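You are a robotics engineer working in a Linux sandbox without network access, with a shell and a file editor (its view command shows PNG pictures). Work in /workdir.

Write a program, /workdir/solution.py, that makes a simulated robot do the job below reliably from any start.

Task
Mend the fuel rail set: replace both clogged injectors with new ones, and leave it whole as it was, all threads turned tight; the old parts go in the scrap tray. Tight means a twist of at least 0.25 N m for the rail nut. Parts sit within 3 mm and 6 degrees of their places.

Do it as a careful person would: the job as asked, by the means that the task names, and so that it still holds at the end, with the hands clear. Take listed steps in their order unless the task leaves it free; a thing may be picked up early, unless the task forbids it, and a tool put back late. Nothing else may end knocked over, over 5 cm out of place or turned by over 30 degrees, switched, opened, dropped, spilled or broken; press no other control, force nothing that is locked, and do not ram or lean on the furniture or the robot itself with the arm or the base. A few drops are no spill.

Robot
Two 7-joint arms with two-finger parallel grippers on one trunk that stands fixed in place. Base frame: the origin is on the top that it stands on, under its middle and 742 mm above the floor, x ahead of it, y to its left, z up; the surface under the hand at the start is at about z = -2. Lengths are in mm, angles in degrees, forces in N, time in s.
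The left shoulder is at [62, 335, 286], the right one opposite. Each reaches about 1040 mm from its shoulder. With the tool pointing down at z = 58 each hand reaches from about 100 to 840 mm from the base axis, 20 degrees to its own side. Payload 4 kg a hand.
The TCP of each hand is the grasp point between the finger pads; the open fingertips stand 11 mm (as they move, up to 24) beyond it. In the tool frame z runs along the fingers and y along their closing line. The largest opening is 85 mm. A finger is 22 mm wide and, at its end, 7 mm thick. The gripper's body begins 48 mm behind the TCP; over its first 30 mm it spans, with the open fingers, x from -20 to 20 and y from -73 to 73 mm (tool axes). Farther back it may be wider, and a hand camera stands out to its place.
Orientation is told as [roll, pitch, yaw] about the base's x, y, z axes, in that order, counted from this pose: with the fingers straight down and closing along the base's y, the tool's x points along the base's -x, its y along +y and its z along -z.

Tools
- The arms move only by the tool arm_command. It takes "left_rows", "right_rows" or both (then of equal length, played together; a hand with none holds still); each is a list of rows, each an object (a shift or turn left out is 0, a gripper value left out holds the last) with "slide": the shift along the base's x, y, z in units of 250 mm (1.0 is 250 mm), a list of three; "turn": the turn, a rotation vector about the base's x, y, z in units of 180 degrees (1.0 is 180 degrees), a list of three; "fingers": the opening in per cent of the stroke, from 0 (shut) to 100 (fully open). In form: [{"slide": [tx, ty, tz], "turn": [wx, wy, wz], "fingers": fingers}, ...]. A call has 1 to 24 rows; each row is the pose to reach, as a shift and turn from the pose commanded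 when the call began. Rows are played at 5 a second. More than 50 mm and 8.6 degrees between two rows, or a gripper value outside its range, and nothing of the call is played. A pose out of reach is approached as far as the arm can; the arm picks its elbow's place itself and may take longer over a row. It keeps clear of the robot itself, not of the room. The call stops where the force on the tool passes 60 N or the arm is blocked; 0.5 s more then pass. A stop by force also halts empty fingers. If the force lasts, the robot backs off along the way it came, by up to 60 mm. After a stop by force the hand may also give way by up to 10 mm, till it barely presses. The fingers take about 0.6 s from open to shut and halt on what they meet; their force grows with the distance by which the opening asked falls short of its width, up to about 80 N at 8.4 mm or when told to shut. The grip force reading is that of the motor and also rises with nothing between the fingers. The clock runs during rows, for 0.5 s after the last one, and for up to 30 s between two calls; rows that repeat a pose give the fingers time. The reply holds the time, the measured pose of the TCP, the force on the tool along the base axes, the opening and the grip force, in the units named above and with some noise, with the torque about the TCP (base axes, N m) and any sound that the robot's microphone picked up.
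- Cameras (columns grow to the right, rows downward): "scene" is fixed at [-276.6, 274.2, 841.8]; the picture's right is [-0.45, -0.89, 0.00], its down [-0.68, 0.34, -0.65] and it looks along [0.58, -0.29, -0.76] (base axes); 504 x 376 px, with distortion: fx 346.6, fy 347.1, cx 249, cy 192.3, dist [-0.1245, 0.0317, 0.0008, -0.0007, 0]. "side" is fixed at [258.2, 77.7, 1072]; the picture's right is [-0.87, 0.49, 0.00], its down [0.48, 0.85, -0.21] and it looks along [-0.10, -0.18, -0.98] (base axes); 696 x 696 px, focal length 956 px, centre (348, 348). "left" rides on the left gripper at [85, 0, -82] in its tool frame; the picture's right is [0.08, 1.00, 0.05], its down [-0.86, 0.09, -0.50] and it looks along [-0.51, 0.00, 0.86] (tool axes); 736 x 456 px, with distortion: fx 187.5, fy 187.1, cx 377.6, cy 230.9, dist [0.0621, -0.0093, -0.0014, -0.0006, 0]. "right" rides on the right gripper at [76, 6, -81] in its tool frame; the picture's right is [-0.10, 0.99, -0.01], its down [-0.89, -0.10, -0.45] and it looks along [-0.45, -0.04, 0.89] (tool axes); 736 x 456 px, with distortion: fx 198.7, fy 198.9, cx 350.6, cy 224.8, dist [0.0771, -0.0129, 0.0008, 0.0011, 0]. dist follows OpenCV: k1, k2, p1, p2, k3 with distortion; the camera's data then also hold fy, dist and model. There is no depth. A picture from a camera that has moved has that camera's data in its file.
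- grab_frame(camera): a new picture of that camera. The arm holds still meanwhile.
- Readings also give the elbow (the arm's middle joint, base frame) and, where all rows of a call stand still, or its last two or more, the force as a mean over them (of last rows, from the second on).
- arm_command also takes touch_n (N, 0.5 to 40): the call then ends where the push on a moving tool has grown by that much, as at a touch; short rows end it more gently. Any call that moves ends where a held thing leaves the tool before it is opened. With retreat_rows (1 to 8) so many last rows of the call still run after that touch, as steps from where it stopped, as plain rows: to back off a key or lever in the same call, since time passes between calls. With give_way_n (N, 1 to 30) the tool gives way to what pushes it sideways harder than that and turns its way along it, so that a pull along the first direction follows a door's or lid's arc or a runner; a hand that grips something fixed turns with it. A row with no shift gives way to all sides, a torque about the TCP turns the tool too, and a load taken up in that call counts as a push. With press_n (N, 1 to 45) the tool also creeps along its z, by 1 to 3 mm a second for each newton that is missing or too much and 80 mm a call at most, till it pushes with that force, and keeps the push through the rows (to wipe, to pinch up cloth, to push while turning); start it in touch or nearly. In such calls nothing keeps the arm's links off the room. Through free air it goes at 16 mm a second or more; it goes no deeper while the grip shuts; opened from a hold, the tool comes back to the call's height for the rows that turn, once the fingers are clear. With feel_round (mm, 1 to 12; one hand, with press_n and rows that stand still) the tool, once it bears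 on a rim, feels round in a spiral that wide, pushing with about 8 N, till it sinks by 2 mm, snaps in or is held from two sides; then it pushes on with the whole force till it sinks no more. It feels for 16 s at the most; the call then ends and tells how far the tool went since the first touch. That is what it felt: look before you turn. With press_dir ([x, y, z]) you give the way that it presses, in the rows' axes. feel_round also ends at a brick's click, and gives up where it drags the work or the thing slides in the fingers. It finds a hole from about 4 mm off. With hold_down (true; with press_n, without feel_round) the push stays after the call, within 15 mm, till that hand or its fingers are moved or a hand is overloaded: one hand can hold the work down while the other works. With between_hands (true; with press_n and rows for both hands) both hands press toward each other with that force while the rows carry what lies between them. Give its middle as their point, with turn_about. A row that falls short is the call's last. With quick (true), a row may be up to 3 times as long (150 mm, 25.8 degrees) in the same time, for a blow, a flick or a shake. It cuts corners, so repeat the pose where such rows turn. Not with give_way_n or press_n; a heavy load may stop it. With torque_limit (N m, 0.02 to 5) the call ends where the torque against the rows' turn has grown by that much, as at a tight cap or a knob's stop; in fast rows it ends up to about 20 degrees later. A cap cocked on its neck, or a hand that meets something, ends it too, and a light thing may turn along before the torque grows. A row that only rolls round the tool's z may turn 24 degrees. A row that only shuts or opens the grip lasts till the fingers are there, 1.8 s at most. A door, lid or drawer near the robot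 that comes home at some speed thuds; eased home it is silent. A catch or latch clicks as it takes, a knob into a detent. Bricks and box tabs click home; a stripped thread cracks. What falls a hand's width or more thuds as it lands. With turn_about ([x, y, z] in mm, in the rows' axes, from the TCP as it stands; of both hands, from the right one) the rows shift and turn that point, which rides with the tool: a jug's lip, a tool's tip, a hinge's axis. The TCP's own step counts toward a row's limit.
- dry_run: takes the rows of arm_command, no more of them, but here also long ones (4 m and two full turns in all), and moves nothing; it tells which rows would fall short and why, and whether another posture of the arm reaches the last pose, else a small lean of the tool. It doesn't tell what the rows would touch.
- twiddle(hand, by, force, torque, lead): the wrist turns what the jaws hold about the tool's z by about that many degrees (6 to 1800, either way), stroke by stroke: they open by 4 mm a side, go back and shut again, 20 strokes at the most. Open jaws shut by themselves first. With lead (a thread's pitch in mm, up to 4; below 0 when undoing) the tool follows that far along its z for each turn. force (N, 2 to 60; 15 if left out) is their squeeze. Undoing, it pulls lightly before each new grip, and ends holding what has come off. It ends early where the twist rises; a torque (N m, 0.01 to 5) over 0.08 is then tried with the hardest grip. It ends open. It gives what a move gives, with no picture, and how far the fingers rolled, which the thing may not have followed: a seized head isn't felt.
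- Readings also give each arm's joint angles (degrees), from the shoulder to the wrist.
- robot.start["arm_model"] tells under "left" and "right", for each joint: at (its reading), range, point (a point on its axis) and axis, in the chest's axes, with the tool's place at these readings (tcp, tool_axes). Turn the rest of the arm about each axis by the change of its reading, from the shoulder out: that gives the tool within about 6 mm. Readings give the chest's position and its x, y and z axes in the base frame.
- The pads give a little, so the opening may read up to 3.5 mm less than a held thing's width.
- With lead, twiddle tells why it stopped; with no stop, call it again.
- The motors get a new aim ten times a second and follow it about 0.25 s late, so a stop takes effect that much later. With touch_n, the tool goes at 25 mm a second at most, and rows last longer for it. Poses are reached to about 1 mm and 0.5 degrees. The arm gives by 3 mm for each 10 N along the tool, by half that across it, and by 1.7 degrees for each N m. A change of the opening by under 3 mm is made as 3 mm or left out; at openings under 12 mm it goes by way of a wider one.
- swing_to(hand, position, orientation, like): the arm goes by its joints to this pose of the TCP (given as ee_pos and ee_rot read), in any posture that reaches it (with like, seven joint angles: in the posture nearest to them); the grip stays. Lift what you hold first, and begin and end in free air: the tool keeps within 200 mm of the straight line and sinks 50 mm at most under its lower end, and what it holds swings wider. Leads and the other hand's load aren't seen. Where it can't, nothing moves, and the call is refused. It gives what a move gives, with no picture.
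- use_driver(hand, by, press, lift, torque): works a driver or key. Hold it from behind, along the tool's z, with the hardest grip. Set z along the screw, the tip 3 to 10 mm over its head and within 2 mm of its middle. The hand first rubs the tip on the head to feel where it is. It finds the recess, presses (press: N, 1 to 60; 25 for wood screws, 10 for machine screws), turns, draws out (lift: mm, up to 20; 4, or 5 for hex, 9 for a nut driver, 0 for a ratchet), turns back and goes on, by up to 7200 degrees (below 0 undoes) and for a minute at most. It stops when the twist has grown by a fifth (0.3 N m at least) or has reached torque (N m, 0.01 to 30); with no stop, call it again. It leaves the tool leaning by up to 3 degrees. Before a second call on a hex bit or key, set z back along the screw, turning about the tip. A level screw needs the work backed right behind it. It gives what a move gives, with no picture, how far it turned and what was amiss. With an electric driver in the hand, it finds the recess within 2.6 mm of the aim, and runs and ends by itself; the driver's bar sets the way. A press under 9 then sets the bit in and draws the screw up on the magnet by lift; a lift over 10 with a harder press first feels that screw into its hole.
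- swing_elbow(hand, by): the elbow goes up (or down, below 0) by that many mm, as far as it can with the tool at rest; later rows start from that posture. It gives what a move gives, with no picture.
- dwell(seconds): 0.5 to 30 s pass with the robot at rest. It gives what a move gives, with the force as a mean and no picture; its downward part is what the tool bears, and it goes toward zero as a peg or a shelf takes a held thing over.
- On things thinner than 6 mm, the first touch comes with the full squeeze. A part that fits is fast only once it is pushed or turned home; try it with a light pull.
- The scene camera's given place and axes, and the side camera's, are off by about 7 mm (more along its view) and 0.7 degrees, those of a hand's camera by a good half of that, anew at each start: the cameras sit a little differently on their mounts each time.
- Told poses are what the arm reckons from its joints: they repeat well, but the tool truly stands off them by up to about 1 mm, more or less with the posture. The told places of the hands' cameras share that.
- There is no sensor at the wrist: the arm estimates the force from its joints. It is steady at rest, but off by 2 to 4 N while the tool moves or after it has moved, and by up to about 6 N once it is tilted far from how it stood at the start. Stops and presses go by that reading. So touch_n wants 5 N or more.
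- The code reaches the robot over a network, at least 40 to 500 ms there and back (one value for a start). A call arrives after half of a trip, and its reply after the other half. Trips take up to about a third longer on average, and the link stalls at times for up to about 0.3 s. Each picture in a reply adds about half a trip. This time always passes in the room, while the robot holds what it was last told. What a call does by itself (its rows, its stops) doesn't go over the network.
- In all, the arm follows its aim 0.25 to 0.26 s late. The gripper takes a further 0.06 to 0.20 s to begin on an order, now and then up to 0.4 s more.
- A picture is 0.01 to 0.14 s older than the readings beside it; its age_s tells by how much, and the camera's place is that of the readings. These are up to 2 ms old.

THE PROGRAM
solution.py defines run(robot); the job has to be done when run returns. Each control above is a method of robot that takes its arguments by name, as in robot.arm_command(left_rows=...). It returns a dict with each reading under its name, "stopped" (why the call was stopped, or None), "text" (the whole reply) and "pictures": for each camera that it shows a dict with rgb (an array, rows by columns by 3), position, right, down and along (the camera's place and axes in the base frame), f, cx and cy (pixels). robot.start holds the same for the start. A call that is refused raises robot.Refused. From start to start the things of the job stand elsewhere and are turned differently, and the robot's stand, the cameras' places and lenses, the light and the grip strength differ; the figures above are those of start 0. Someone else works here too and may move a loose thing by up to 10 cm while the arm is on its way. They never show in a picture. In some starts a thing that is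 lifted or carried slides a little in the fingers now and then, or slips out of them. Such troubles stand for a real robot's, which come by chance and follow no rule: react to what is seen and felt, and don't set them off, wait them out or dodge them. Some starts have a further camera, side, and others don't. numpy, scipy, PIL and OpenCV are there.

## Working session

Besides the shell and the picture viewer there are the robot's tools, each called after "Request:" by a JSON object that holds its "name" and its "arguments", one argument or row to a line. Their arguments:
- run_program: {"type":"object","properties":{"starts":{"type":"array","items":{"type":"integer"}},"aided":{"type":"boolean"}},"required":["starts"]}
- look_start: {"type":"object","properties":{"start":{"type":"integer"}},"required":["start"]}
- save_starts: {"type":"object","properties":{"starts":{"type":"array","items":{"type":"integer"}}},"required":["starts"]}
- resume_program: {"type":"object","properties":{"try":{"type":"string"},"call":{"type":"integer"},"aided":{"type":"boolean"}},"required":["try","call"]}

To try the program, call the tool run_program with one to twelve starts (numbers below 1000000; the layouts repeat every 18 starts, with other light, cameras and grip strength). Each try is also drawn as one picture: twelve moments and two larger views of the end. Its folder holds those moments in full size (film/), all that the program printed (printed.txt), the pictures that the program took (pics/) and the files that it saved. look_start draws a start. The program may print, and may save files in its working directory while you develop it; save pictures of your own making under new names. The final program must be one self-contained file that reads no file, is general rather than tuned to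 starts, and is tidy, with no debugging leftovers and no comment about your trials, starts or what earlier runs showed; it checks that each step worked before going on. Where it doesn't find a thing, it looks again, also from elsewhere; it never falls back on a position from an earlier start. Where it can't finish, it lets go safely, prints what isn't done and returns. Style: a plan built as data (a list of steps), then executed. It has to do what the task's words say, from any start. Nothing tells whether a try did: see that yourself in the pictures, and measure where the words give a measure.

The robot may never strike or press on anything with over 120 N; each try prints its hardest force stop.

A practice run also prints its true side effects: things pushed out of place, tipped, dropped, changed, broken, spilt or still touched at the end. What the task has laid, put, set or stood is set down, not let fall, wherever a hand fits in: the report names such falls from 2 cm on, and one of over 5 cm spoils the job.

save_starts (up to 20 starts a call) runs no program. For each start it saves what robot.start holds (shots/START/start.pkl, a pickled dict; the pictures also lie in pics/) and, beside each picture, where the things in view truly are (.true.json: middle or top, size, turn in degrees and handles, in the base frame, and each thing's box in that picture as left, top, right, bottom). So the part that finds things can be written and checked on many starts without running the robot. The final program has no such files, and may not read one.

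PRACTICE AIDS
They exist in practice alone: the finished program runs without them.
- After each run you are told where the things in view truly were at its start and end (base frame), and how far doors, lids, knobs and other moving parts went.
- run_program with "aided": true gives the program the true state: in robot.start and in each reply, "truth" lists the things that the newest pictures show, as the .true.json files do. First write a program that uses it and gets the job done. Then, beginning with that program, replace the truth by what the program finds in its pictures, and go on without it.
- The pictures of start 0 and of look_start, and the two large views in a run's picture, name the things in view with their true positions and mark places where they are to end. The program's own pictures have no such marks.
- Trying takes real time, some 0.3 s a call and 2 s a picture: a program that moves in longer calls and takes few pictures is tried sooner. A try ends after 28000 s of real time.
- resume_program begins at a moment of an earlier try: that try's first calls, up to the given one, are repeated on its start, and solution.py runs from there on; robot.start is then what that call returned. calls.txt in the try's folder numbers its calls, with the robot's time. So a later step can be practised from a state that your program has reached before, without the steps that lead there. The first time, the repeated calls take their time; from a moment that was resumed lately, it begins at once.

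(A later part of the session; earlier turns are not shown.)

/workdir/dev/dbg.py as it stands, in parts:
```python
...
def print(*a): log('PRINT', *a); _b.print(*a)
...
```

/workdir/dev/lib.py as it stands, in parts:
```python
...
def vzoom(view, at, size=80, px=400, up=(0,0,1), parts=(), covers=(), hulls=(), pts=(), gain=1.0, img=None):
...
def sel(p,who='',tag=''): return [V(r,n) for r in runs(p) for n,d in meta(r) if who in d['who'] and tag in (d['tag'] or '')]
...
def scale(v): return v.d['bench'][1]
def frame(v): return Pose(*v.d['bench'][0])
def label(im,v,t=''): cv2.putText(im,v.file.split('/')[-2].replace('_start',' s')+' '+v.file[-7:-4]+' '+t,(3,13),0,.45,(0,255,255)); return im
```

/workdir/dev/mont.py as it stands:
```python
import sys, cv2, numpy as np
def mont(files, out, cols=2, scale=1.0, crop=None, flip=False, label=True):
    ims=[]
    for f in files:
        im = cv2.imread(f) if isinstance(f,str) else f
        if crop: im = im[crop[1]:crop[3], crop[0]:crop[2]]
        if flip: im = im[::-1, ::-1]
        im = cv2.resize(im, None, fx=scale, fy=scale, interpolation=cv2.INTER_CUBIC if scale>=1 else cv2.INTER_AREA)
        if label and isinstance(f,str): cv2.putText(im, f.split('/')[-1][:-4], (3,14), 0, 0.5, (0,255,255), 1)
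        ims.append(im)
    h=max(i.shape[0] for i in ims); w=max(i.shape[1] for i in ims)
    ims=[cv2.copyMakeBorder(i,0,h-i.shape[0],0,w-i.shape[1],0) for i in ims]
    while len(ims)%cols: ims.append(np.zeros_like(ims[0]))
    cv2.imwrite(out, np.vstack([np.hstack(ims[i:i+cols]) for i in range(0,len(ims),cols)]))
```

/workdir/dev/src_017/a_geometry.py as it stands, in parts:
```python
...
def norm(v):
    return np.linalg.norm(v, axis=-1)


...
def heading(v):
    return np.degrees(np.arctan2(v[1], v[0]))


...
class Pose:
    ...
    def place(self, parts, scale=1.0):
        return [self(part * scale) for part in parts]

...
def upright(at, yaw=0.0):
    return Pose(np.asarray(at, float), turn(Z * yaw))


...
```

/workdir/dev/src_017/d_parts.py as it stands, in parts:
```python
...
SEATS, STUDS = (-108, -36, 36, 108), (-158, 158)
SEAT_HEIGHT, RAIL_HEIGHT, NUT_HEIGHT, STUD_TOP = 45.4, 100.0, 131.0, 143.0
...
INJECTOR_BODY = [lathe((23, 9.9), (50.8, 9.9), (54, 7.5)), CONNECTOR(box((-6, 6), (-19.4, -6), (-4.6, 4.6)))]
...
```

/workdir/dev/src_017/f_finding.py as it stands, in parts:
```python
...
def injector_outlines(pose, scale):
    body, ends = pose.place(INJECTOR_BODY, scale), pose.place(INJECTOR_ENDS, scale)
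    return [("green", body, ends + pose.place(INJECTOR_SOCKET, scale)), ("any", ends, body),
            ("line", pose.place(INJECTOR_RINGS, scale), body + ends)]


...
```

Request:
{"name": "run_program", "arguments": {
  "starts": [1,4,5,6,8,9,10,12,14,15,16,17],
  "aided": true
}}

```text
start 1: the program ran to its end; ended at 1017 s after 481 calls; force stops 0; side effects: none; picture: runs/018_start1/film.png
truly, at the start (base frame, mm): fuel rail middle [214.0, 83.0, 107.0], turned -84.0 degrees; port injector middle [149.0, 164.0, -1.0], turned 66.0 degrees; port injector middle [206.0, 117.0, 63.0], turned -84.0 degrees; port injector middle [294.0, 259.0, -1.0], turned 98.0 degrees; port injector middle [221.0, -19.0, 63.0], turned -84.0 degrees; rail nut middle [197.0, 232.0, 125.0], turned -16.0 degrees; rail nut middle [231.0, -66.0, 123.0], turned 34.0 degrees; clogged injector middle [198.0, 185.0, 63.0], turned -84.0 degrees; clogged injector middle [213.0, 49.0, 63.0], turned -84.0 degrees; scrap tray inside top [255.0, -200.0, -6.0], turned 111.0 degrees; leaflet middle [501.0, 135.0, 121.0], turned -74.0 degrees; scrap tray middle [255.0, -200.0, 8.0], turned -69.0 degrees
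truly, at the end (base frame, mm): fuel rail middle [371.0, -375.0, 12.0], turned -173.0 degrees; port injector middle [198.0, 185.0, 63.0], turned -87.0 degrees; port injector middle [206.0, 117.0, 63.0], turned -84.0 degrees; port injector middle [213.0, 49.0, 63.0], turned -84.0 degrees; port injector middle [221.0, -19.0, 63.0], turned -84.0 degrees; rail nut middle [470.0, -300.0, -2.0], turned 23.0 degrees; clogged injector middle [292.0, -229.0, 8.0], turned -30.0 degrees; clogged injector middle [242.0, -158.0, 3.0], turned -55.0 degrees; scrap tray inside top [255.0, -201.0, -6.0], turned 111.0 degrees; scrap tray middle [255.0, -201.0, 8.0], turned -69.0 degrees
Trouble in the step 'take off the first rail nut': the right arm cannot reach its place.
Trouble in the step 'take off the second rail nut': the right arm cannot reach its place.
Trouble in the step 'fit the first new injector': the left arm cannot reach its place.
Trouble in the step 'put the rail back': the right arm cannot reach its place.
Trouble in the step 'put the rail back': there is no pose with room enough.
Trouble in the step 'put the rail back': there is no pose with room enough.
Not done: put the rail back; put the first rail nut back; screw the first rail nut tight; put the second rail nut back; screw the second rail nut tight; bring the hands clear.

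start 4: the program ran to its end; ended at 278 s after 148 calls; force stops 0; side effects: none; picture: runs/018_start4/film.png
truly, at the start (base frame, mm): fuel rail middle [218.0, 64.0, 112.0], turned -80.0 degrees; port injector middle [84.0, 145.0, 7.0], turned 3.0 degrees; port injector middle [208.0, 97.0, 70.0], turned -80.0 degrees; port injector middle [219.0, 31.0, 70.0], turned -80.0 degrees; port injector middle [109.0, 225.0, 7.0], turned -25.0 degrees; rail nut middle [193.0, 209.0, 128.0], turned -80.0 degrees; rail nut middle [242.0, -80.0, 129.0], turned 126.0 degrees; clogged injector middle [197.0, 162.0, 70.0], turned -80.0 degrees; clogged injector middle [230.0, -35.0, 70.0], turned -80.0 degrees; scrap tray inside top [272.0, -199.0, 3.0], turned 87.0 degrees; leaflet middle [493.0, 42.0, 125.0], turned -74.0 degrees; scrap tray middle [272.0, -199.0, 17.0], turned -93.0 degrees
truly, at the end (base frame, mm): fuel rail middle [218.0, 64.0, 112.0], turned -80.0 degrees; port injector middle [84.0, 145.0, 7.0], turned 3.0 degrees; port injector middle [208.0, 97.0, 70.0], turned -80.0 degrees; port injector middle [219.0, 31.0, 70.0], turned -80.0 degrees; port injector middle [109.0, 225.0, 7.0], turned -25.0 degrees; rail nut middle [445.0, -300.0, 6.0], turned 161.0 degrees; rail nut middle [242.0, -80.0, 129.0], turned 126.0 degrees; clogged injector middle [197.0, 162.0, 70.0], turned -80.0 degrees; clogged injector middle [230.0, -35.0, 70.0], turned -80.0 degrees; scrap tray inside top [272.0, -199.0, 3.0], turned 87.0 degrees; scrap tray middle [272.0, -199.0, 17.0], turned -93.0 degrees; leaflet middle [493.0, 42.0, 125.0], turned -74.0 degrees
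Trouble in the step 'find the set, the tray and the new injectors': the left arm cannot reach its place.
Trouble in the step 'take off the first rail nut': the right arm cannot reach its place.
Trouble in the step 'take off the second rail nut': the nut is not seen on its stud.
Trouble in the step 'take off the second rail nut': the right arm cannot reach its place.
Trouble in the step 'take off the second rail nut': the nut is not seen on its stud.
Not done: take off the second rail nut; take off the rail; scrap the first clogged injector; scrap the second clogged injector; fit the first new injector; fit the second new injector; put the rail back; put the first rail nut back; screw the first rail nut tight; put the second rail nut back; screw the second rail nut tight; bring the hands clear.

start 5: the program ran to its end; ended at 427 s after 223 calls; force stops 0; side effects: none; picture: runs/018_start5/film.png
truly, at the start (base frame, mm): fuel rail middle [284.0, 93.0, 110.0], turned -90.0 degrees; port injector middle [199.0, 7.0, 5.0], turned -135.0 degrees; port injector middle [279.0, 127.0, 68.0], turned -90.0 degrees; port injector middle [280.0, 60.0, 68.0], turned -90.0 degrees; port injector middle [198.0, 399.0, 5.0], turned 62.0 degrees; rail nut middle [284.0, 240.0, 125.0], turned -90.0 degrees; rail nut middle [284.0, -53.0, 127.0], turned -80.0 degrees; clogged injector middle [279.0, 194.0, 68.0], turned -90.0 degrees; clogged injector middle [280.0, -7.0, 68.0], turned -90.0 degrees; scrap tray inside top [292.0, -177.0, 1.0], turned 100.0 degrees; leaflet middle [568.0, 124.0, 124.0], turned -100.0 degrees; scrap tray middle [292.0, -177.0, 15.0], turned -80.0 degrees
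truly, at the end (base frame, mm): fuel rail middle [448.0, -324.0, 18.0], turned -165.0 degrees; port injector middle [199.0, 7.0, 5.0], turned -135.0 degrees; port injector middle [279.0, 127.0, 68.0], turned -90.0 degrees; port injector middle [280.0, 60.0, 68.0], turned -90.0 degrees; port injector middle [198.0, 399.0, 5.0], turned 62.0 degrees; rail nut middle [446.0, 400.0, 3.0], turned 93.0 degrees; rail nut middle [146.0, 150.0, 3.0], turned -58.0 degrees; clogged injector middle [279.0, 194.0, 68.0], turned -90.0 degrees; clogged injector middle [280.0, -7.0, 68.0], turned -90.0 degrees; scrap tray inside top [292.0, -177.0, 1.0], turned 100.0 degrees; leaflet middle [568.0, 124.0, 124.0], turned -100.0 degrees; scrap tray middle [292.0, -177.0, 15.0], turned -80.0 degrees
Trouble in the step 'take off the second rail nut': the right arm cannot reach its place.
Trouble in the step 'scrap the first clogged injector': the injector does not come off.
Trouble in the step 'scrap the first clogged injector': the injector does not come off.
Trouble in the step 'scrap the first clogged injector': the injector does not come off.
Not done: scrap the first clogged injector; scrap the second clogged injector; fit the first new injector; fit the second new injector; put the rail back; put the first rail nut back; screw the first rail nut tight; put the second rail nut back; screw the second rail nut tight; bring the hands clear.

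start 6: the program ran to its end; ended at 265 s after 126 calls; force stops 0; side effects: none; picture: runs/018_start6/film.png
truly, at the start (base frame, mm): fuel rail middle [274.0, 70.0, 116.0], turned -83.0 degrees; port injector middle [84.0, 177.0, 2.0], turned 139.0 degrees; port injector middle [168.0, 48.0, 2.0], turned -43.0 degrees; port injector middle [274.0, 33.0, 70.0], turned -83.0 degrees; port injector middle [283.0, -39.0, 70.0], turned -83.0 degrees; rail nut middle [255.0, 228.0, 133.0], turned 71.0 degrees; rail nut middle [294.0, -88.0, 135.0], turned 139.0 degrees; clogged injector middle [265.0, 105.0, 70.0], turned -83.0 degrees; clogged injector middle [256.0, 177.0, 70.0], turned -83.0 degrees; scrap tray inside top [319.0, -214.0, -3.0], turned 89.0 degrees; leaflet middle [545.0, 180.0, 129.0], turned -83.0 degrees; scrap tray middle [319.0, -214.0, 11.0], turned -91.0 degrees
truly, at the end (base frame, mm): fuel rail middle [274.0, 70.0, 116.0], turned -83.0 degrees; port injector middle [84.0, 177.0, 2.0], turned 139.0 degrees; port injector middle [168.0, 48.0, 2.0], turned -43.0 degrees; port injector middle [274.0, 33.0, 70.0], turned -83.0 degrees; port injector middle [283.0, -39.0, 70.0], turned -83.0 degrees; rail nut middle [144.0, -150.0, 0.0], turned -179.0 degrees; rail nut middle [294.0, -88.0, 135.0], turned 139.0 degrees; clogged injector middle [265.0, 105.0, 70.0], turned -83.0 degrees; clogged injector middle [256.0, 177.0, 70.0], turned -83.0 degrees; scrap tray inside top [319.0, -214.0, -3.0], turned 89.0 degrees; scrap tray middle [319.0, -214.0, 11.0], turned -91.0 degrees; leaflet middle [545.0, 180.0, 129.0], turned -83.0 degrees
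Trouble in the step 'take off the first rail nut': the left arm cannot reach its place.
Trouble in the step 'take off the second rail nut': the nut is not seen on its stud.
Trouble in the step 'take off the second rail nut': the right arm cannot reach its place.
Trouble in the step 'take off the second rail nut': the nut is not seen on its stud.
Not done: take off the second rail nut; take off the rail; scrap the first clogged injector; scrap the second clogged injector; fit the first new injector; fit the second new injector; put the rail back; put the first rail nut back; screw the first rail nut tight; put the second rail nut back; screw the second rail nut tight; bring the hands clear.

start 8: the program ran to its end; ended at 1152 s after 638 calls; force stops 0; side effects: none; picture: runs/018_start8/film.png
truly, at the start (base frame, mm): fuel rail middle [306.0, -95.0, 109.0], turned -90.0 degrees; port injector middle [301.0, 6.0, 66.0], turned -90.0 degrees; port injector middle [301.0, -61.0, 66.0], turned -90.0 degrees; port injector middle [285.0, 106.0, 3.0], turned 136.0 degrees; port injector middle [309.0, 278.0, 4.0], turned 111.0 degrees; rail nut middle [305.0, 52.0, 126.0], turned -16.0 degrees; rail nut middle [307.0, -242.0, 124.0], turned -90.0 degrees; clogged injector middle [301.0, -129.0, 66.0], turned -90.0 degrees; clogged injector middle [302.0, -196.0, 66.0], turned -90.0 degrees; scrap tray inside top [294.0, -371.0, -2.0], turned 88.0 degrees; leaflet middle [577.0, -152.0, 137.0], turned -88.0 degrees; scrap tray middle [294.0, -371.0, 11.0], turned -92.0 degrees
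truly, at the end (base frame, mm): fuel rail middle [306.0, -94.0, 109.0], turned -90.0 degrees; port injector middle [301.0, 6.0, 66.0], turned -90.0 degrees; port injector middle [301.0, -61.0, 66.0], turned -90.0 degrees; port injector middle [302.0, -195.0, 66.0], turned -92.0 degrees; port injector middle [301.0, -128.0, 66.0], turned -93.0 degrees; rail nut middle [305.0, 52.0, 124.0], turned 148.0 degrees; rail nut middle [145.0, 102.0, 1.0], turned -10.0 degrees; clogged injector middle [333.0, -417.0, 7.0], turned 123.0 degrees; clogged injector middle [292.0, -371.0, 7.0], turned 123.0 degrees; scrap tray inside top [294.0, -371.0, -2.0], turned 88.0 degrees; leaflet middle [577.0, -152.0, 137.0], turned -88.0 degrees
Trouble in the step 'take off the first rail nut': the left arm cannot reach its place.
Trouble in the step 'take off the second rail nut': the right arm cannot reach its place.
Trouble in the step 'take off the second rail nut': the right arm cannot reach its place.
Trouble in the step 'screw the first rail nut tight': the left arm cannot reach its place.
Trouble in the step 'screw the first rail nut tight': the nut is not seen on its stud.
Trouble in the step 'screw the first rail nut tight': the right arm cannot reach its place.
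Not done: screw the first rail nut tight; put the second rail nut back; screw the second rail nut tight; bring the hands clear.

start 9: the program ran to its end; ended at 486 s after 231 calls; force stops 0; side effects: none; picture: runs/018_start9/film.png
truly, at the start (base frame, mm): fuel rail middle [235.0, 112.0, 108.0], turned -95.0 degrees; port injector middle [154.0, 317.0, 1.0], turned -79.0 degrees; port injector middle [233.0, 146.0, 65.0], turned -95.0 degrees; port injector middle [416.0, 295.0, 1.0], turned -52.0 degrees; port injector middle [221.0, 11.0, 65.0], turned -95.0 degrees; rail nut middle [248.0, 260.0, 123.0], turned -95.0 degrees; rail nut middle [222.0, -36.0, 125.0], turned -95.0 degrees; clogged injector middle [227.0, 79.0, 65.0], turned -95.0 degrees; clogged injector middle [239.0, 213.0, 65.0], turned -95.0 degrees; scrap tray inside top [192.0, -180.0, -3.0], turned 91.0 degrees; leaflet middle [496.0, 4.0, 129.0], turned -106.0 degrees; scrap tray middle [192.0, -180.0, 11.0], turned -89.0 degrees
truly, at the end (base frame, mm): fuel rail middle [371.0, -350.0, 14.0], turned 175.0 degrees; port injector middle [154.0, 317.0, 1.0], turned -79.0 degrees; port injector middle [233.0, 146.0, 65.0], turned -95.0 degrees; port injector middle [416.0, 295.0, 1.0], turned -52.0 degrees; port injector middle [221.0, 11.0, 65.0], turned -95.0 degrees; rail nut middle [470.0, 400.0, 0.0], turned 3.0 degrees; rail nut middle [120.0, 175.0, 0.0], turned -69.0 degrees; clogged injector middle [227.0, 79.0, 65.0], turned -95.0 degrees; clogged injector middle [239.0, 213.0, 65.0], turned -95.0 degrees; scrap tray inside top [192.0, -180.0, -3.0], turned 91.0 degrees; leaflet middle [496.0, 4.0, 129.0], turned -106.0 degrees; scrap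 tray middle [192.0, -180.0, 11.0], turned -89.0 degrees
Trouble in the step 'find the set, the tray and the new injectors': the left arm cannot reach its place.
Trouble in the step 'take off the second rail nut': the right arm cannot reach its place.
Trouble in the step 'scrap the first clogged injector': the injector does not come off.
Trouble in the step 'scrap the first clogged injector': the injector does not come off.
Trouble in the step 'scrap the first clogged injector': the injector does not come off.
Not done: scrap the first clogged injector; scrap the second clogged injector; fit the first new injector; fit the second new injector; put the rail back; put the first rail nut back; screw the first rail nut tight; put the second rail nut back; screw the second rail nut tight; bring the hands clear.

start 10: the program ran to its end; ended at 331 s after 168 calls; force stops 0; side effects: none; picture: runs/018_start10/film.png
truly, at the start (base frame, mm): fuel rail middle [273.0, -94.0, 113.0], turned -101.0 degrees; port injector middle [287.0, 6.0, 71.0], turned -101.0 degrees; port injector middle [274.0, -60.0, 71.0], turned -101.0 degrees; port injector middle [142.0, -7.0, 8.0], turned -71.0 degrees; port injector middle [418.0, 133.0, 8.0], turned 178.0 degrees; rail nut middle [300.0, 50.0, 129.0], turned -101.0 degrees; rail nut middle [245.0, -238.0, 129.0], turned -101.0 degrees; clogged injector middle [262.0, -126.0, 71.0], turned -101.0 degrees; clogged injector middle [249.0, -191.0, 71.0], turned -101.0 degrees; scrap tray inside top [194.0, -382.0, 4.0], turned 83.0 degrees; leaflet middle [577.0, -71.0, 142.0], turned -100.0 degrees; scrap tray middle [194.0, -382.0, 18.0], turned -97.0 degrees
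truly, at the end (base frame, mm): fuel rail middle [273.0, -94.0, 113.0], turned -101.0 degrees; port injector middle [287.0, 6.0, 71.0], turned -101.0 degrees; port injector middle [274.0, -60.0, 71.0], turned -101.0 degrees; port injector middle [142.0, -7.0, 8.0], turned -71.0 degrees; port injector middle [418.0, 133.0, 8.0], turned 178.0 degrees; rail nut middle [470.0, 275.0, 7.0], turned -174.0 degrees; rail nut middle [256.0, 111.0, 7.0], turned 30.0 degrees; clogged injector middle [262.0, -126.0, 71.0], turned -101.0 degrees; clogged injector middle [249.0, -191.0, 71.0], turned -101.0 degrees; scrap tray inside top [194.0, -382.0, 4.0], turned 83.0 degrees
Trouble in the step 'take off the first rail nut': the left arm cannot reach its place.
Trouble in the step 'take off the second rail nut': the right arm cannot reach its place.
Trouble in the step 'take off the second rail nut': the nut slipped out of the right hand.
Trouble in the step 'take off the second rail nut': the right arm cannot reach its place.
Not done: take off the second rail nut; take off the rail; scrap the first clogged injector; scrap the second clogged injector; fit the first new injector; fit the second new injector; put the rail back; put the first rail nut back; screw the first rail nut tight; put the second rail nut back; screw the second rail nut tight; bring the hands clear.

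start 12: the program ran to its end; ended at 1141 s after 547 calls; force stops 0; side effects: none; picture: runs/018_start12/film.png
truly, at the start (base frame, mm): fuel rail middle [284.0, 51.0, 110.0], turned -97.0 degrees; port injector middle [293.0, 153.0, 68.0], turned -97.0 degrees; port injector middle [226.0, 383.0, 4.0], turned 65.0 degrees; port injector middle [275.0, 18.0, 68.0], turned -97.0 degrees; port injector middle [153.0, 93.0, 4.0], turned -145.0 degrees; rail nut middle [303.0, 199.0, 126.0], turned -97.0 degrees; rail nut middle [265.0, -97.0, 126.0], turned -97.0 degrees; clogged injector middle [284.0, 86.0, 68.0], turned -97.0 degrees; clogged injector middle [266.0, -49.0, 68.0], turned -97.0 degrees; scrap tray inside top [238.0, -247.0, -1.0], turned 96.0 degrees; leaflet middle [580.0, 135.0, 133.0], turned -91.0 degrees; scrap tray middle [238.0, -247.0, 13.0], turned -84.0 degrees
truly, at the end (base frame, mm): fuel rail middle [414.0, -341.0, 17.0], turned -159.0 degrees; port injector middle [293.0, 153.0, 68.0], turned -97.0 degrees; port injector middle [284.0, 85.0, 68.0], turned -97.0 degrees; port injector middle [275.0, 18.0, 68.0], turned -97.0 degrees; port injector middle [266.0, -49.0, 68.0], turned -103.0 degrees; rail nut middle [395.0, -201.0, 2.0], turned -105.0 degrees; rail nut middle [471.0, -251.0, 2.0], turned -61.0 degrees; clogged injector middle [258.0, -271.0, 8.0], turned 127.0 degrees; clogged injector middle [244.0, -212.0, 8.0], turned -111.0 degrees; scrap tray inside top [238.0, -247.0, -1.0], turned 96.0 degrees; scrap tray middle [238.0, -247.0, 13.0], turned -84.0 degrees
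Trouble in the step 'take off the first rail nut': the left arm cannot reach its place.
Trouble in the step 'take off the second rail nut': the right arm cannot reach its place.
Trouble in the step 'fit the first new injector': the left arm cannot reach its place.
Trouble in the step 'fit the first new injector': the left arm cannot reach its place.
Trouble in the step 'put the rail back': the rail slipped out of the right hand.
Trouble in the step 'put the rail back': the rail is not where it was.
Trouble in the step 'put the rail back': the rail is not where it was.
Not done: put the rail back; put the first rail nut back; screw the first rail nut tight; put the second rail nut back; screw the second rail nut tight; bring the hands clear.

start 14: the program ran to its end; ended at 595 s after 318 calls; force stops 0; side effects: inj is still touched; picture: runs/018_start14/film.png
truly, at the start (base frame, mm): fuel rail middle [252.0, -80.0, 121.0], turned -55.0 degrees; port injector middle [92.0, 240.0, 6.0], turned 29.0 degrees; port injector middle [51.0, 176.0, 4.0], turned 79.0 degrees; port injector middle [269.0, -113.0, 74.0], turned -55.0 degrees; port injector middle [311.0, -174.0, 74.0], turned -55.0 degrees; rail nut middle [158.0, 54.0, 139.0], turned 108.0 degrees; rail nut middle [345.0, -213.0, 138.0], turned -55.0 degrees; clogged injector middle [226.0, -52.0, 74.0], turned -55.0 degrees; clogged injector middle [183.0, 9.0, 74.0], turned -55.0 degrees; scrap tray inside top [372.0, -332.0, -2.0], turned -72.0 degrees; leaflet middle [401.0, 161.0, 127.0], turned -55.0 degrees; scrap tray middle [372.0, -332.0, 11.0], turned 108.0 degrees; leaflet middle [728.0, 274.0, 127.0], turned 119.0 degrees
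truly, at the end (base frame, mm): fuel rail middle [623.0, -224.0, 18.0], turned -85.0 degrees; port injector middle [285.0, 15.0, 345.0], turned -35.0 degrees; port injector middle [51.0, 176.0, 4.0], turned 79.0 degrees; port injector middle [269.0, -113.0, 74.0], turned -55.0 degrees; port injector middle [311.0, -174.0, 74.0], turned -55.0 degrees; rail nut middle [170.0, -201.0, 2.0], turned -162.0 degrees; rail nut middle [545.0, -225.0, 2.0], turned -21.0 degrees; clogged injector middle [339.0, -342.0, 8.0], turned 14.0 degrees; clogged injector middle [369.0, -323.0, 8.0], turned 25.0 degrees; scrap tray inside top [372.0, -332.0, -2.0], turned -72.0 degrees; leaflet middle [401.0, 161.0, 127.0], turned -55.0 degrees
Trouble in the step 'take off the first rail nut': the left arm cannot reach its place.
Trouble in the step 'take off the second rail nut': the right arm cannot reach its place.
Trouble in the step 'fit the first new injector': the injector is not seen in the hand.
Trouble in the step 'fit the first new injector': the injector is not seen in the hand.
Trouble in the step 'fit the first new injector': the injector is not seen in the hand.
Not done: fit the first new injector; fit the second new injector; put the rail back; put the first rail nut back; screw the first rail nut tight; put the second rail nut back; screw the second rail nut tight; bring the hands clear.

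start 15: the program ran to its end; ended at 577 s after 260 calls; force stops 0; side effects: none; picture: runs/018_start15/film.png
truly, at the start (base frame, mm): fuel rail middle [297.0, -50.0, 124.0], turned -81.0 degrees; port injector middle [275.0, 60.0, 77.0], turned -81.0 degrees; port injector middle [125.0, 86.0, 8.0], turned 175.0 degrees; port injector middle [298.0, -88.0, 77.0], turned -81.0 degrees; port injector middle [243.0, 321.0, 8.0], turned -24.0 degrees; rail nut middle [272.0, 112.0, 141.0], turned 61.0 degrees; rail nut middle [323.0, -212.0, 141.0], turned -81.0 degrees; clogged injector middle [286.0, -14.0, 77.0], turned -81.0 degrees; clogged injector middle [310.0, -162.0, 77.0], turned -81.0 degrees; scrap tray inside top [340.0, -352.0, 0.0], turned 92.0 degrees; leaflet middle [586.0, -44.0, 139.0], turned -90.0 degrees; scrap tray middle [340.0, -352.0, 14.0], turned -88.0 degrees
truly, at the end (base frame, mm): fuel rail middle [171.0, -100.0, 20.0], turned -96.0 degrees; port injector middle [275.0, 60.0, 77.0], turned -81.0 degrees; port injector middle [125.0, 86.0, 8.0], turned 175.0 degrees; port injector middle [298.0, -88.0, 77.0], turned -81.0 degrees; port injector middle [243.0, 321.0, 8.0], turned -24.0 degrees; rail nut middle [445.0, 275.0, 4.0], turned -119.0 degrees; rail nut middle [521.0, -401.0, 4.0], turned 88.0 degrees; clogged injector middle [296.0, -313.0, 10.0], turned 140.0 degrees; clogged injector middle [310.0, -162.0, 77.0], turned -81.0 degrees; scrap tray inside top [339.0, -351.0, 0.0], turned 92.0 degrees; scrap tray middle [339.0, -351.0, 14.0], turned -88.0 degrees; leaflet middle [586.0, -44.0, 139.0], turned -90.0 degrees
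Trouble in the step 'take off the first rail nut': the left arm cannot reach its place.
Trouble in the step 'take off the second rail nut': the right arm cannot reach its place.
Trouble in the step 'scrap the second clogged injector': the injector does not come off.
Trouble in the step 'scrap the second clogged injector': the injector does not come off.
Trouble in the step 'scrap the second clogged injector': the injector does not come off.
Not done: scrap the second clogged injector; fit the first new injector; fit the second new injector; put the rail back; put the first rail nut back; screw the first rail nut tight; put the second rail nut back; screw the second rail nut tight; bring the hands clear.

start 16: the program ran to its end; ended at 1192 s after 674 calls; force stops 0; side effects: none; picture: runs/018_start16/film.png
truly, at the start (base frame, mm): fuel rail middle [267.0, 88.0, 126.0], turned -99.0 degrees; port injector middle [140.0, 115.0, 6.0], turned -77.0 degrees; port injector middle [267.0, 126.0, 78.0], turned -99.0 degrees; port injector middle [243.0, 343.0, 9.0], turned -169.0 degrees; port injector middle [243.0, -25.0, 78.0], turned -99.0 degrees; rail nut middle [293.0, 253.0, 144.0], turned -99.0 degrees; rail nut middle [240.0, -78.0, 144.0], turned -99.0 degrees; clogged injector middle [279.0, 202.0, 78.0], turned -99.0 degrees; clogged injector middle [255.0, 51.0, 78.0], turned -99.0 degrees; scrap tray inside top [214.0, -214.0, 1.0], turned 77.0 degrees; leaflet middle [557.0, -7.0, 129.0], turned -95.0 degrees; scrap tray middle [214.0, -214.0, 15.0], turned -103.0 degrees
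truly, at the end (base frame, mm): fuel rail middle [267.0, 88.0, 126.0], turned -99.0 degrees; port injector middle [255.0, 51.0, 78.0], turned -103.0 degrees; port injector middle [267.0, 126.0, 78.0], turned -99.0 degrees; port injector middle [279.0, 202.0, 78.0], turned -100.0 degrees; port injector middle [243.0, -25.0, 78.0], turned -99.0 degrees; rail nut middle [293.0, 253.0, 144.0], turned -119.0 degrees; rail nut middle [240.0, -78.0, 144.0], turned 51.0 degrees; clogged injector middle [203.0, -216.0, 10.0], turned 85.0 degrees; clogged injector middle [223.0, -170.0, 13.0], turned -73.0 degrees; scrap tray inside top [214.0, -214.0, 1.0], turned 77.0 degrees; scrap tray middle [214.0, -214.0, 15.0], turned -103.0 degrees; leaflet middle [557.0, -7.0, 129.0], turned -95.0 degrees
Trouble in the step 'take off the first rail nut': the left arm cannot reach its place.
Trouble in the step 'take off the first rail nut': the left arm cannot reach its place.
Trouble in the step 'take off the second rail nut': the right arm cannot reach its place.
Trouble in the step 'scrap the second clogged injector': the left arm cannot reach its place.
Trouble in the step 'fit the second new injector': the right arm cannot reach its place.
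Trouble in the step 'screw the first rail nut tight': the left arm cannot reach its place.
Trouble in the step 'put the second rail nut back': the left arm cannot reach its place.
Trouble in the step 'screw the second rail nut tight': the right arm cannot reach its place.
Trouble in the step 'screw the second rail nut tight': the nut is not down on the rail.
Trouble in the step 'screw the second rail nut tight': the left arm cannot reach its place.
Not done: screw the second rail nut tight; bring the hands clear.

start 17: the program ran to its end; ended at 1050 s after 516 calls; force stops 0; side effects: none; picture: runs/018_start17/film.png
truly, at the start (base frame, mm): fuel rail middle [206.0, -71.0, 111.0], turned -84.0 degrees; port injector middle [191.0, 30.0, 68.0], turned -84.0 degrees; port injector middle [109.0, -26.0, 4.0], turned 58.0 degrees; port injector middle [205.0, -105.0, 68.0], turned -84.0 degrees; port injector middle [287.0, 143.0, 4.0], turned 169.0 degrees; rail nut middle [190.0, 78.0, 128.0], turned 142.0 degrees; rail nut middle [222.0, -220.0, 129.0], turned -65.0 degrees; clogged injector middle [198.0, -37.0, 68.0], turned -84.0 degrees; clogged injector middle [212.0, -173.0, 68.0], turned -84.0 degrees; scrap tray inside top [244.0, -355.0, -1.0], turned 116.0 degrees; leaflet middle [505.0, 84.0, 130.0], turned -84.0 degrees; scrap tray middle [244.0, -355.0, 13.0], turned -64.0 degrees
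truly, at the end (base frame, mm): fuel rail middle [471.0, -325.0, 17.0], turned -129.0 degrees; port injector middle [191.0, 30.0, 68.0], turned -84.0 degrees; port injector middle [198.0, -37.0, 68.0], turned -86.0 degrees; port injector middle [205.0, -105.0, 68.0], turned -84.0 degrees; port injector middle [212.0, -173.0, 68.0], turned -83.0 degrees; rail nut middle [470.0, 401.0, 2.0], turned 65.0 degrees; rail nut middle [120.0, -176.0, 2.0], turned 88.0 degrees; clogged injector middle [224.0, -358.0, 8.0], turned 151.0 degrees; clogged injector middle [273.0, -377.0, 8.0], turned 152.0 degrees; scrap tray inside top [244.0, -355.0, -1.0], turned 116.0 degrees; scrap tray middle [244.0, -355.0, 13.0], turned -64.0 degrees; leaflet middle [505.0, 84.0, 130.0], turned -84.0 degrees; leaflet middle [761.0, -8.0, 130.0], turned 88.0 degrees
Trouble in the step 'take off the first rail nut': the left arm cannot reach its place.
Trouble in the step 'take off the first rail nut': the left arm cannot reach its place.
Trouble in the step 'take off the second rail nut': the left arm cannot reach its place.
Trouble in the step 'scrap the first clogged injector': the left arm cannot reach its place.
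Trouble in the step 'put the rail back': the rail is no longer where it was.
Trouble in the step 'put the rail back': the rail is not where it was.
Trouble in the step 'put the rail back': the rail is not where it was.
Not done: put the rail back; put the first rail nut back; screw the first rail nut tight; put the second rail nut back; screw the second rail nut tight; bring the hands clear.
```

```bash
cd /workdir/dev; grep -h "out of reach" ../runs/018_start*/log.txt | sed 's/  */ /g; s/ \[[^q]* q / /; s/^ *[0-9.]* #[0-9]* //; s/[a-z]* hand out of reach, approached as far as the arm can://' | cut -c1-170 | awk 'NR%2==0' | head -24; grep -h raise_elbow ../runs/018_start16/log.txt | wc -l;  grep -h -B1 raise_elbow ../runs/018_start16/log.txt | sed 's/  */ /g; s/ \[[^q]* q / /' | cut -c1-200| head -8
```

```text
R raise_elbow<travel<travel [ 31 14 -32 120 10 48 119]  row 1
R raise_elbow<travel<travel [ 10 25 24 130 -20 29 -31]  row 1
R raise_elbow<travel<travel [ -74 11 -107 133 14 51 115]  row 1
L raise_elbow<travel<travel [ 96 10 78 126 -13 52 -112]  row 1
L raise_elbow<travel<travel [ 5 32 18 127 -6 47 -103]  row 1
L raise_elbow<travel<travel [ 135 11 76 123 -13 54 -111]  row 1
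L raise_elbow<travel<travel [ 100 10 63 121 -11 55 -115]  row 1
L raise_elbow<travel<travel [ 116 11 111 129 -12 56 -109]  row 1
R raise_elbow<travel<travel [ 10 13 -52 117 12 55 116]  row 1
R raise_elbow<travel<travel [ 67 40 -16 101 15 41 102]  row 1
L raise_elbow<travel<travel [-169 -16 -114 83 -15 91 -6]  row 1
L raise_elbow<travel<travel [ 55 24 -17 93 8 64 122]  row 1
L raise_elbow<travel<travel [ 5 38 21 113 -24 33 -80]  row 1
L raise_elbow<travel<travel [ 50 58 -6 73 -64 50 115]  row 1
R raise_elbow<travel<travel [ 65 41 -22 73 15 68 29]  row 1
R raise_elbow<travel<travel [ 28 17 -28 112 10 53 120]  row 1
R raise_elbow<travel<travel [ 84 14 47 116 -12 55 -116]  row 1
R raise_elbow<travel<travel [-40 10 -65 126 11 50 117]  row 1
L raise_elbow<travel<travel [ 27 19 -27 108 9 56 102]  row 1
L raise_elbow<travel<travel [ 37 -6 29 96 3 89 172]  row 1
9
 185.0 #85 L follow<move<travel [ 96 34 114 129 -33 70 -77]
 187.1 #86 L raise_elbow<travel<travel [ 116 11 111 129 -12 56 -109] left hand out of reach, approached as far as the arm can: row 1
--
 192.8 #89 L follow<travel<travel [ 30 45 50 114 -50 45 -60]
 195.1 #90 L raise_elbow<travel<travel [ 4 36 9 113 -11 31 -98] left hand out of reach, approached as far as the arm can: row 1
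--
 312.3 #155 R follow<move<travel [ -6 38 -92 117 41 70 82]
 314.6 #156 R raise_elbow<travel<travel [ 10 13 -52 117 12 55 116] right hand out of reach, approached as far as the arm can: row 1
```

```bash
cd /workdir/dev; for s in 5 9 15; do grep -h -B3 "does not come off" ../runs/018_start$s/log.txt | head -3 | sed 's/  */ /g; s/ q \[[^]]*\]//' | cut -c1-170; done; grep -h "pull_off<scrap" ../runs/018_start*/log.txt | grep -c pop;  grep -h -B3 -A0 "slipped\|no longer where" ../runs/018_start*/log.txt | grep -v view| sed 's/  */ /g; s/ q \[[^]]*\]//' | cut -c1-170
```

```text
 385.6 #198 R shift<feel<close_on [283.9 193.5 113.2] [ 0. 0. -119.6] g 23.5 F [ 1 -1 1]
 386.8 #199 R set_gap<close_on<scrap_injector [283.5 193.5 113.1] [ 0.1 0. -119.4] g 12.5 F [ 1 -2 1]
 390.7 #200 R shift<pull_off<scrap_injector [283.6 193.6 113.2] [ 0.1 -0.5 -119.5] g 12.5 F [ 8 15 -29]
 444.0 #207 R shift<feel<close_on [244. 212.6 108.4] [ 0. -0.2 -125.2] g 23.8 F [-1 1 0]
 445.4 #208 R set_gap<close_on<scrap_injector [244. 212.8 108.8] [ 0. -0.2 -125. ] g 12.5 F [-1 1 1]
 449.3 #209 R shift<pull_off<scrap_injector [244. 212.9 108.8] [ 0.2 -0.8 -125.2] g 12.5 F [ 4 18 -29]
 530.3 #235 L shift<feel<close_on [ 315.1 -160.3 124.4] [ 0.1 0.2 99.1] g 25.3 F [0 1 1]
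 531.7 #236 L set_gap<close_on<scrap_injector [ 314.8 -160.8 124.8] [-0.3 -0.1 99.1] g 14.1 F [0 1 0]
 535.8 #237 L shift<pull_off<scrap_injector [ 315.1 -160.9 125. ] [ 0. -0.8 99. ] g 14.1 F [ 7 -15 -32]
13
 319.3 #161 R shift<recover<run [ 245.7 -237. 220.1] [ -0.2 0. -23.6] g 23.2 F [ 0 -1 -2]
 319.3 #161 STEP take off the second rail nut
 322.7 #163 R follow<travel<travel [143.9 100.5 99.1] [ -0.3 0. -23.6] g 0.0 F [-2 -1 0] heard: thud stopped in row 13 (right hand): the held thing left the tool; the com
 322.7 #163 PRINT Trouble in the step 'take off the second rail nut': the nut slipped out of the right hand.
--
1103.5 #525 R shift<feel<close_on [ 417.5 -351.3 33. ] [ 0.3 1.4 -158.8] g 32.8 F [ 1 -2 0]
1105.1 #526 R set_gap<close_on<pick_up [ 417.4 -351.3 32.9] [ 0.3 1.4 -158.8] g 20.7 F [ 1 -3 1]
1107.4 #527 R follow<move<pick_up [ 417.6 -351.1 65. ] [ 0.3 1.4 -158.7] g 0.0 F [-1 -2 4] stopped in row 5 (right hand): the held thing left the tool; the commanded pose
1107.4 #527 PRINT Trouble in the step 'put the rail back': the rail slipped out of the right hand.
--
1020.2 #496 R follow<travel<travel [ 466.9 -327.8 65.9] [ 0.2 3.8 -130.2] g 32.8 F [-1 -1 0]
1020.2 #497 SEE rail refit NONE cpu 0.1
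1020.2 #497 PRINT Trouble in the step 'put the rail back': the rail is no longer where it was.
```

```bash
cd /workdir/dev; grep -h -A3 "pull_off<scrap" ../runs/018_start5/log.txt | sed 's/  */ /g' | cut -c1-250 | head -10; grep -h "pull_off<scrap" ../runs/018_start{1,8,12,16}/log.txt | sed 's/  */ /g; s/.*\] g/g/' | cut -c1-200; sed -n 199,203p ../runs/018_start5/calls.txt | cut -c1-300
```

```text
 390.7 #200 R shift<pull_off<scrap_injector [283.6 193.6 113.2] [ 0.1 -0.5 -119.5] g 12.5 F [ 8 15 -29] q [67 46 1 75 0 60 -6]
 390.7 #200 PRINT Trouble in the step 'scrap the first clogged injector': the injector does not come off.
 392.3 #201 R set_gap<recover<run [283.6 193.7 113.3] [ 0.1 -0.5 -119.5] g 18.8 F [ 0 -2 0] q [67 46 1 75 0 60 -6]
 393.9 #202 R shift<recover<run [283.6 193.5 168.3] [ -0.1 0.1 -119.5] g 18.8 F [ 0 -1 0] q [67 42 0 71 0 67 -6]
--
 407.0 #211 R shift<pull_off<scrap_injector [283.9 193.8 114.1] [ -0.3 -0.9 -104.6] g 12.5 F [ 8 13 -28] q [65 46 -4 74 3 61 7]
 407.0 #211 PRINT Trouble in the step 'scrap the first clogged injector': the injector does not come off.
 409.0 #212 R set_gap<recover<run [283.9 193.9 114. ] [ -0.3 -0.9 -104.6] g 18.8 F [-1 -1 1] q [65 46 -4 74 3 61 7]
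 410.6 #213 R shift<recover<run [283.5 194.3 168.6] [ -0.4 -0.4 -104.6] g 18.8 F [1 0 0] q [64 42 -4 70 3 68 7]
--
g 12.3 F [ 0 1 -3] q [79 39 8 82 -6 59 -4] heard: pop
g 12.7 F [ 1 0 -1] q [ 40 18 -24 123 11 40 12] heard: pop
g 12.5 F [1 0 0] q [57 38 -8 85 6 57 23] heard: pop
g 12.5 F [ 1 0 -2] q [61 45 -8 71 6 64 21] heard: pop
g 12.8 F [ 2 2 -1] q [ 48 17 1 121 0 42 51] heard: pop
g 12.4 F [ 0 0 -2] q [ 60 28 -1 103 1 49 36] heard: pop
g 13.9 F [ 0 0 -2] q [ 57 45 -20 70 15 67 -26] heard: pop
g 13.9 F [-1 0 -2] q [ 25 21 -38 117 18 47 26] heard: pop
199 386.8 s arm_command
200 390.7 s arm_command
201 392.3 s arm_command
202 393.9 s arm_command
203 394.2 s dry_run
```

```bash
cd /workdir/dev; grep "SEE seat" ../runs/018_start*/log.txt | sed 's/  */ /g; s/.*018_//; s/log.txt: *[0-9.]* //' | cut -c1-150; python3 - <<'E'
from lib import *
ims=[]
for v in sel('018','look_at_seat'):
    s=scale(v); F=frame(v); P=min((F@upright(np.array([x,0,SEAT_HEIGHT])*s) for x in SEATS),key=lambda P:norm((P.at-v.camera.at)[:2]))
    t=min(v.d['truth'],key=lambda t:norm(P(32*Z)-t['centre']))
    ims.append(label(vzoom(v,P(46*s*Z-4*Y),50,300,up=P.axes[:,1],gain=1.1,parts=P.place(INJECTOR_BODY,s)),v,'%.0f'%(t['yaw']-heading(P.axes[:,0]))))
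mont(ims,'/workdir/v/a.jpg',6)
E
```

```text
start1/#359 SEE seat [197.9 184.6 62.1] yaw -82.9 tilt 0.0 | err [-0.1 -0.4 -0.9] yaw -87.0 tilt 0 home yaw -83.6
start1/#413 SEE seat [213.2 48.6 62.1] yaw -79.5 tilt 0.0 | err [ 0.2 -0.4 -0.9] yaw -81.0 tilt 0 home yaw -83.6
start1/#436 SEE seat [213.2 48.7 62.1] yaw -79.9 tilt 0.0 | err [ 0.2 -0.3 -0.9] yaw -82.0 tilt 0 home yaw -83.6
start1/#457 SEE seat [213.2 48.8 62.1] yaw -81.2 tilt 0.0 | err [ 0.2 -0.2 -0.9] yaw -84.0 tilt 0 home yaw -83.6
start12/#328 SEE seat [283.8 84.9 66.6] yaw -93.6 tilt 0.0 | err [-0.2 -0.1 -1.4] yaw -96.0 tilt 0 home yaw -97.6
start12/#357 SEE seat [283.9 85.6 66.6] yaw -101.7 tilt 0.0 | err [-0.1 -0.4 -1.4] yaw -98.0 tilt 0 home yaw -97.6
start12/#386 SEE seat [283.8 85. 66.6] yaw -94.5 tilt 0.0 | err [-0.2 -0. -1.4] yaw -97.0 tilt 0 home yaw -97.6
start12/#447 SEE seat [265.8 -49.5 66.6] yaw -94.3 tilt 0.0 | err [-0.2 -0.5 -1.4] yaw -97.0 tilt 0 home yaw -97.6
start12/#475 SEE seat [266. -48.6 66.6] yaw -104.7 tilt 0.0 | err [-0. -0.6 -1.4] yaw -108.0 tilt 0 home yaw -97.6
start12/#508 SEE seat [265.9 -49. 66.6] yaw -100.5 tilt 0.0 | err [-0.1 0. -1.4] yaw -103.0 tilt 0 home yaw -97.6
start16/#293 SEE seat [279.1 200.7 77.4] yaw -94.9 tilt 0.0 | err [ 0.1 -1.3 -0.6] yaw -98.0 tilt 0 home yaw -99.1
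start16/#323 SEE seat [279.1 200.9 77.4] yaw -96.8 tilt 0.0 | err [ 0.1 -1.1 -0.6] yaw -100.0 tilt 0 home yaw -99.1
start16/#400 SEE seat [254.9 49.7 77.4] yaw -93.5 tilt 0.0 | err [-0.1 -0.3 -0.6] yaw -97.0 tilt 0 home yaw -99.1
start16/#430 SEE seat [255. 50.2 77.4] yaw -99.1 tilt 0.0 | err [-0. -0.8 -0.6] yaw -103.0 tilt 0 home yaw -99.1
start17/#297 SEE seat [197.6 -38.1 67.7] yaw -80.8 tilt 0.0 | err [-0.4 -0.1 -0.3] yaw -78.0 tilt 0 home yaw -84.0
start17/#319 SEE seat [197.7 -38.5 67.7] yaw -76.7 tilt 0.0 | err [-0.3 -0.5 -0.3] yaw -80.0 tilt 0 home yaw -84.0
start17/#340 SEE seat [197.7 -38.3 67.7] yaw -78.5 tilt 0.0 | err [-0.3 -0.3 -0.3] yaw -82.0 tilt 0 home yaw -84.0
start17/#361 SEE seat [197.6 -37.9 67.7] yaw -83.5 tilt 0.0 | err [-0.4 -0.9 -0.3] yaw -86.0 tilt 0 home yaw -84.0
start17/#418 SEE seat [ 211.9 -173. 67.7] yaw -87.7 tilt 0.0 | err [-0.1 -0. -0.3] yaw -85.0 tilt 0 home yaw -84.0
start17/#439 SEE seat [ 212. -173.7 67.7] yaw -80.2 tilt 0.0 | err [-0. -0.7 -0.3] yaw -84.0 tilt 0 home yaw -84.0
start17/#462 SEE seat [ 212. -173.8 67.7] yaw -78.9 tilt 0.0 | err [-0. -0.8 -0.3] yaw -82.0 tilt 0 home yaw -84.0
start17/#483 SEE seat [ 212. -173.6 67.7] yaw -80.5 tilt 0.0 | err [-0. -0.6 -0.3] yaw -83.0 tilt 0 home yaw -84.0
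start8/#295 SEE seat [ 301. -129.2 64. ] yaw -86.8 tilt 0.0 | err [-0. -0.2 -2. ] yaw -90.0 tilt 0 home yaw -89.9
start8/#321 SEE seat [ 301. -129.1 64. ] yaw -86.9 tilt 0.0 | err [-0. -1.1 -2. ] yaw -91.0 tilt 0 home yaw -89.9
start8/#346 SEE seat [ 301. -128.9 64. ] yaw -89.4 tilt 0.0 | err [-0. -0.9 -2. ] yaw -93.0 tilt 0 home yaw -89.9
start8/#442 SEE seat [ 301.1 -196.4 64. ] yaw -86.4 tilt 0.0 | err [-0.9 -0.4 -2. ] yaw -90.0 tilt 0 home yaw -89.9
start8/#467 SEE seat [ 301.1 -196.3 64. ] yaw -86.9 tilt 0.0 | err [-0.9 -0.3 -2. ] yaw -91.0 tilt 0 home yaw -89.9
start8/#493 SEE seat [ 301. -196.2 64. ] yaw -88.8 tilt 0.0 | err [-1. -1.2 -2. ] yaw -92.0 tilt 0 home yaw -89.9Traceback (most recent call last):
  File "<stdin>", line 5, in <module>
  File "<stdin>", line 5, in <lambda>
KeyError: 'centre'
```

View /workdir/v/a.jpg

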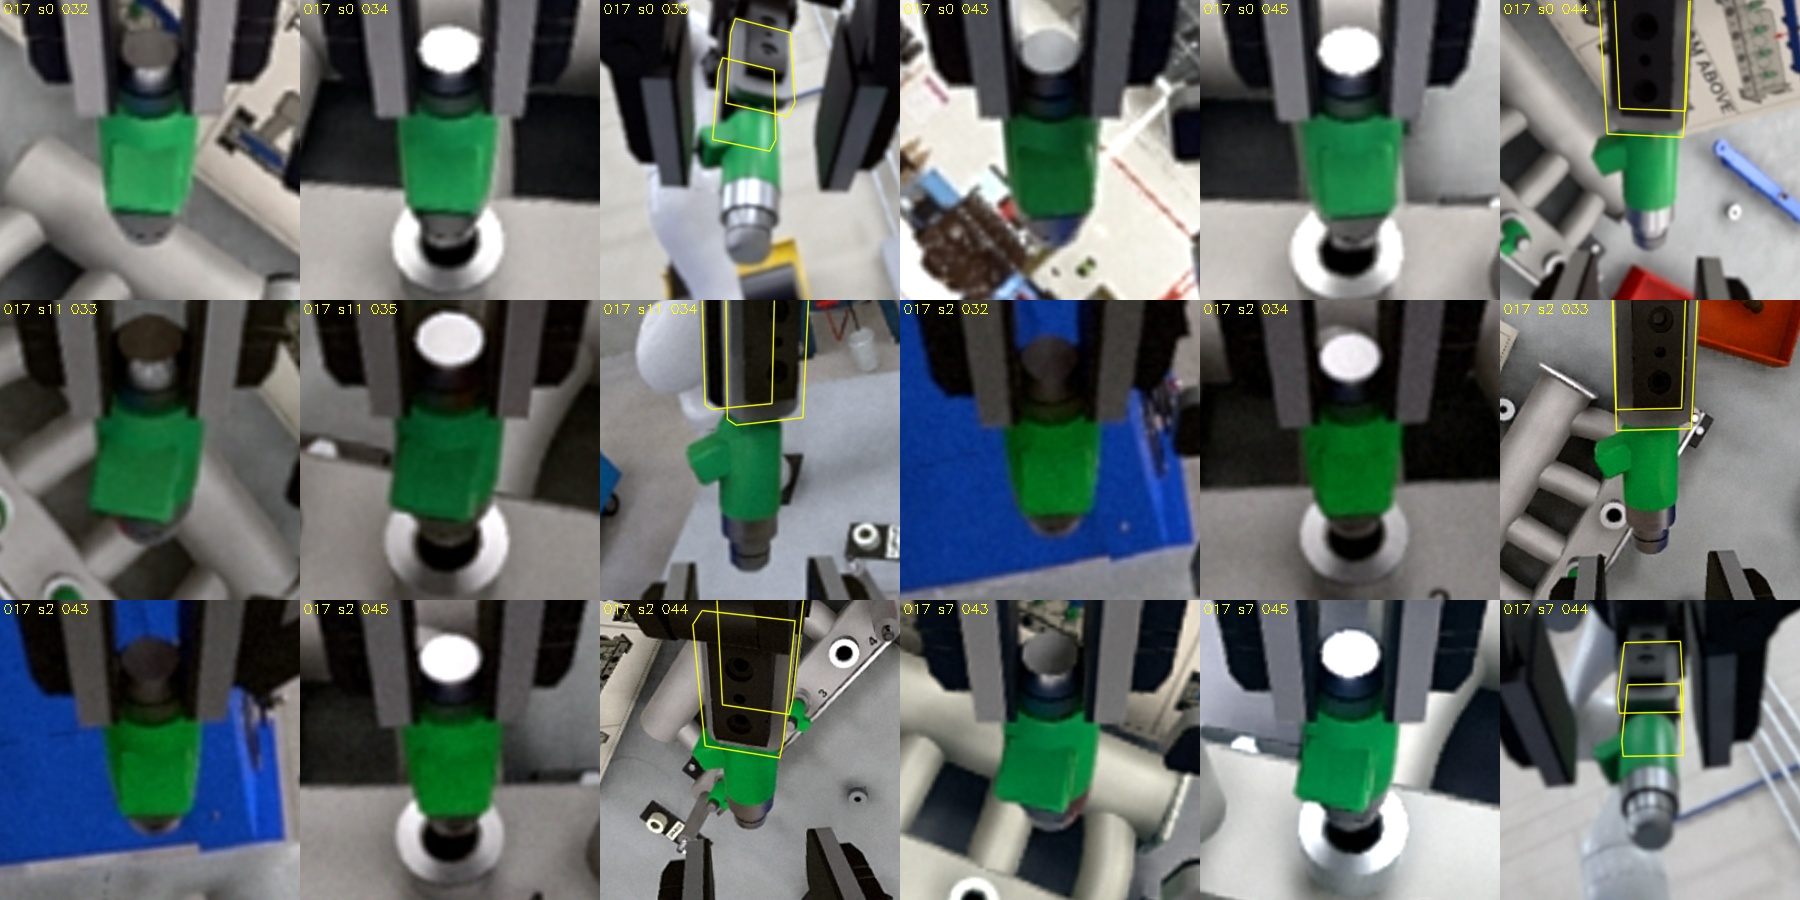

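```bash
cd /workdir/dev; cat >> lib.py <<'E'
def near(v,p,kind=''): return min((t for t in v.d['truth'] if 'centre' in t and kind in t['name']),key=lambda t:norm(p-t['centre']),default=None)
def show(ims,cols): mont(ims,'/workdir/v/a.jpg',cols); print('shown',len(ims))
E
cat > t7.py <<'E'
from lib import *
ims=[]
for v in sel('018','look_at_seat')[::4]:
    s=scale(v); F=frame(v); P=min((F@upright(np.array([x,0,SEAT_HEIGHT])*s) for x in SEATS),key=lambda P:norm((P.at-v.camera.at)[:2]))
    t=near(v,P(32*Z)); P=upright(P.at,t['yaw']); o=injector_outlines(P,s)[0]
    ims.append(label(vzoom(v,P(46*s*Z-4*Y),44,300,up=P.axes[:,1],gain=1.1,parts=o[1],covers=o[2]),v))
show(ims[:5],5)
E
python3 t7.py
```

```text
shown 5
```

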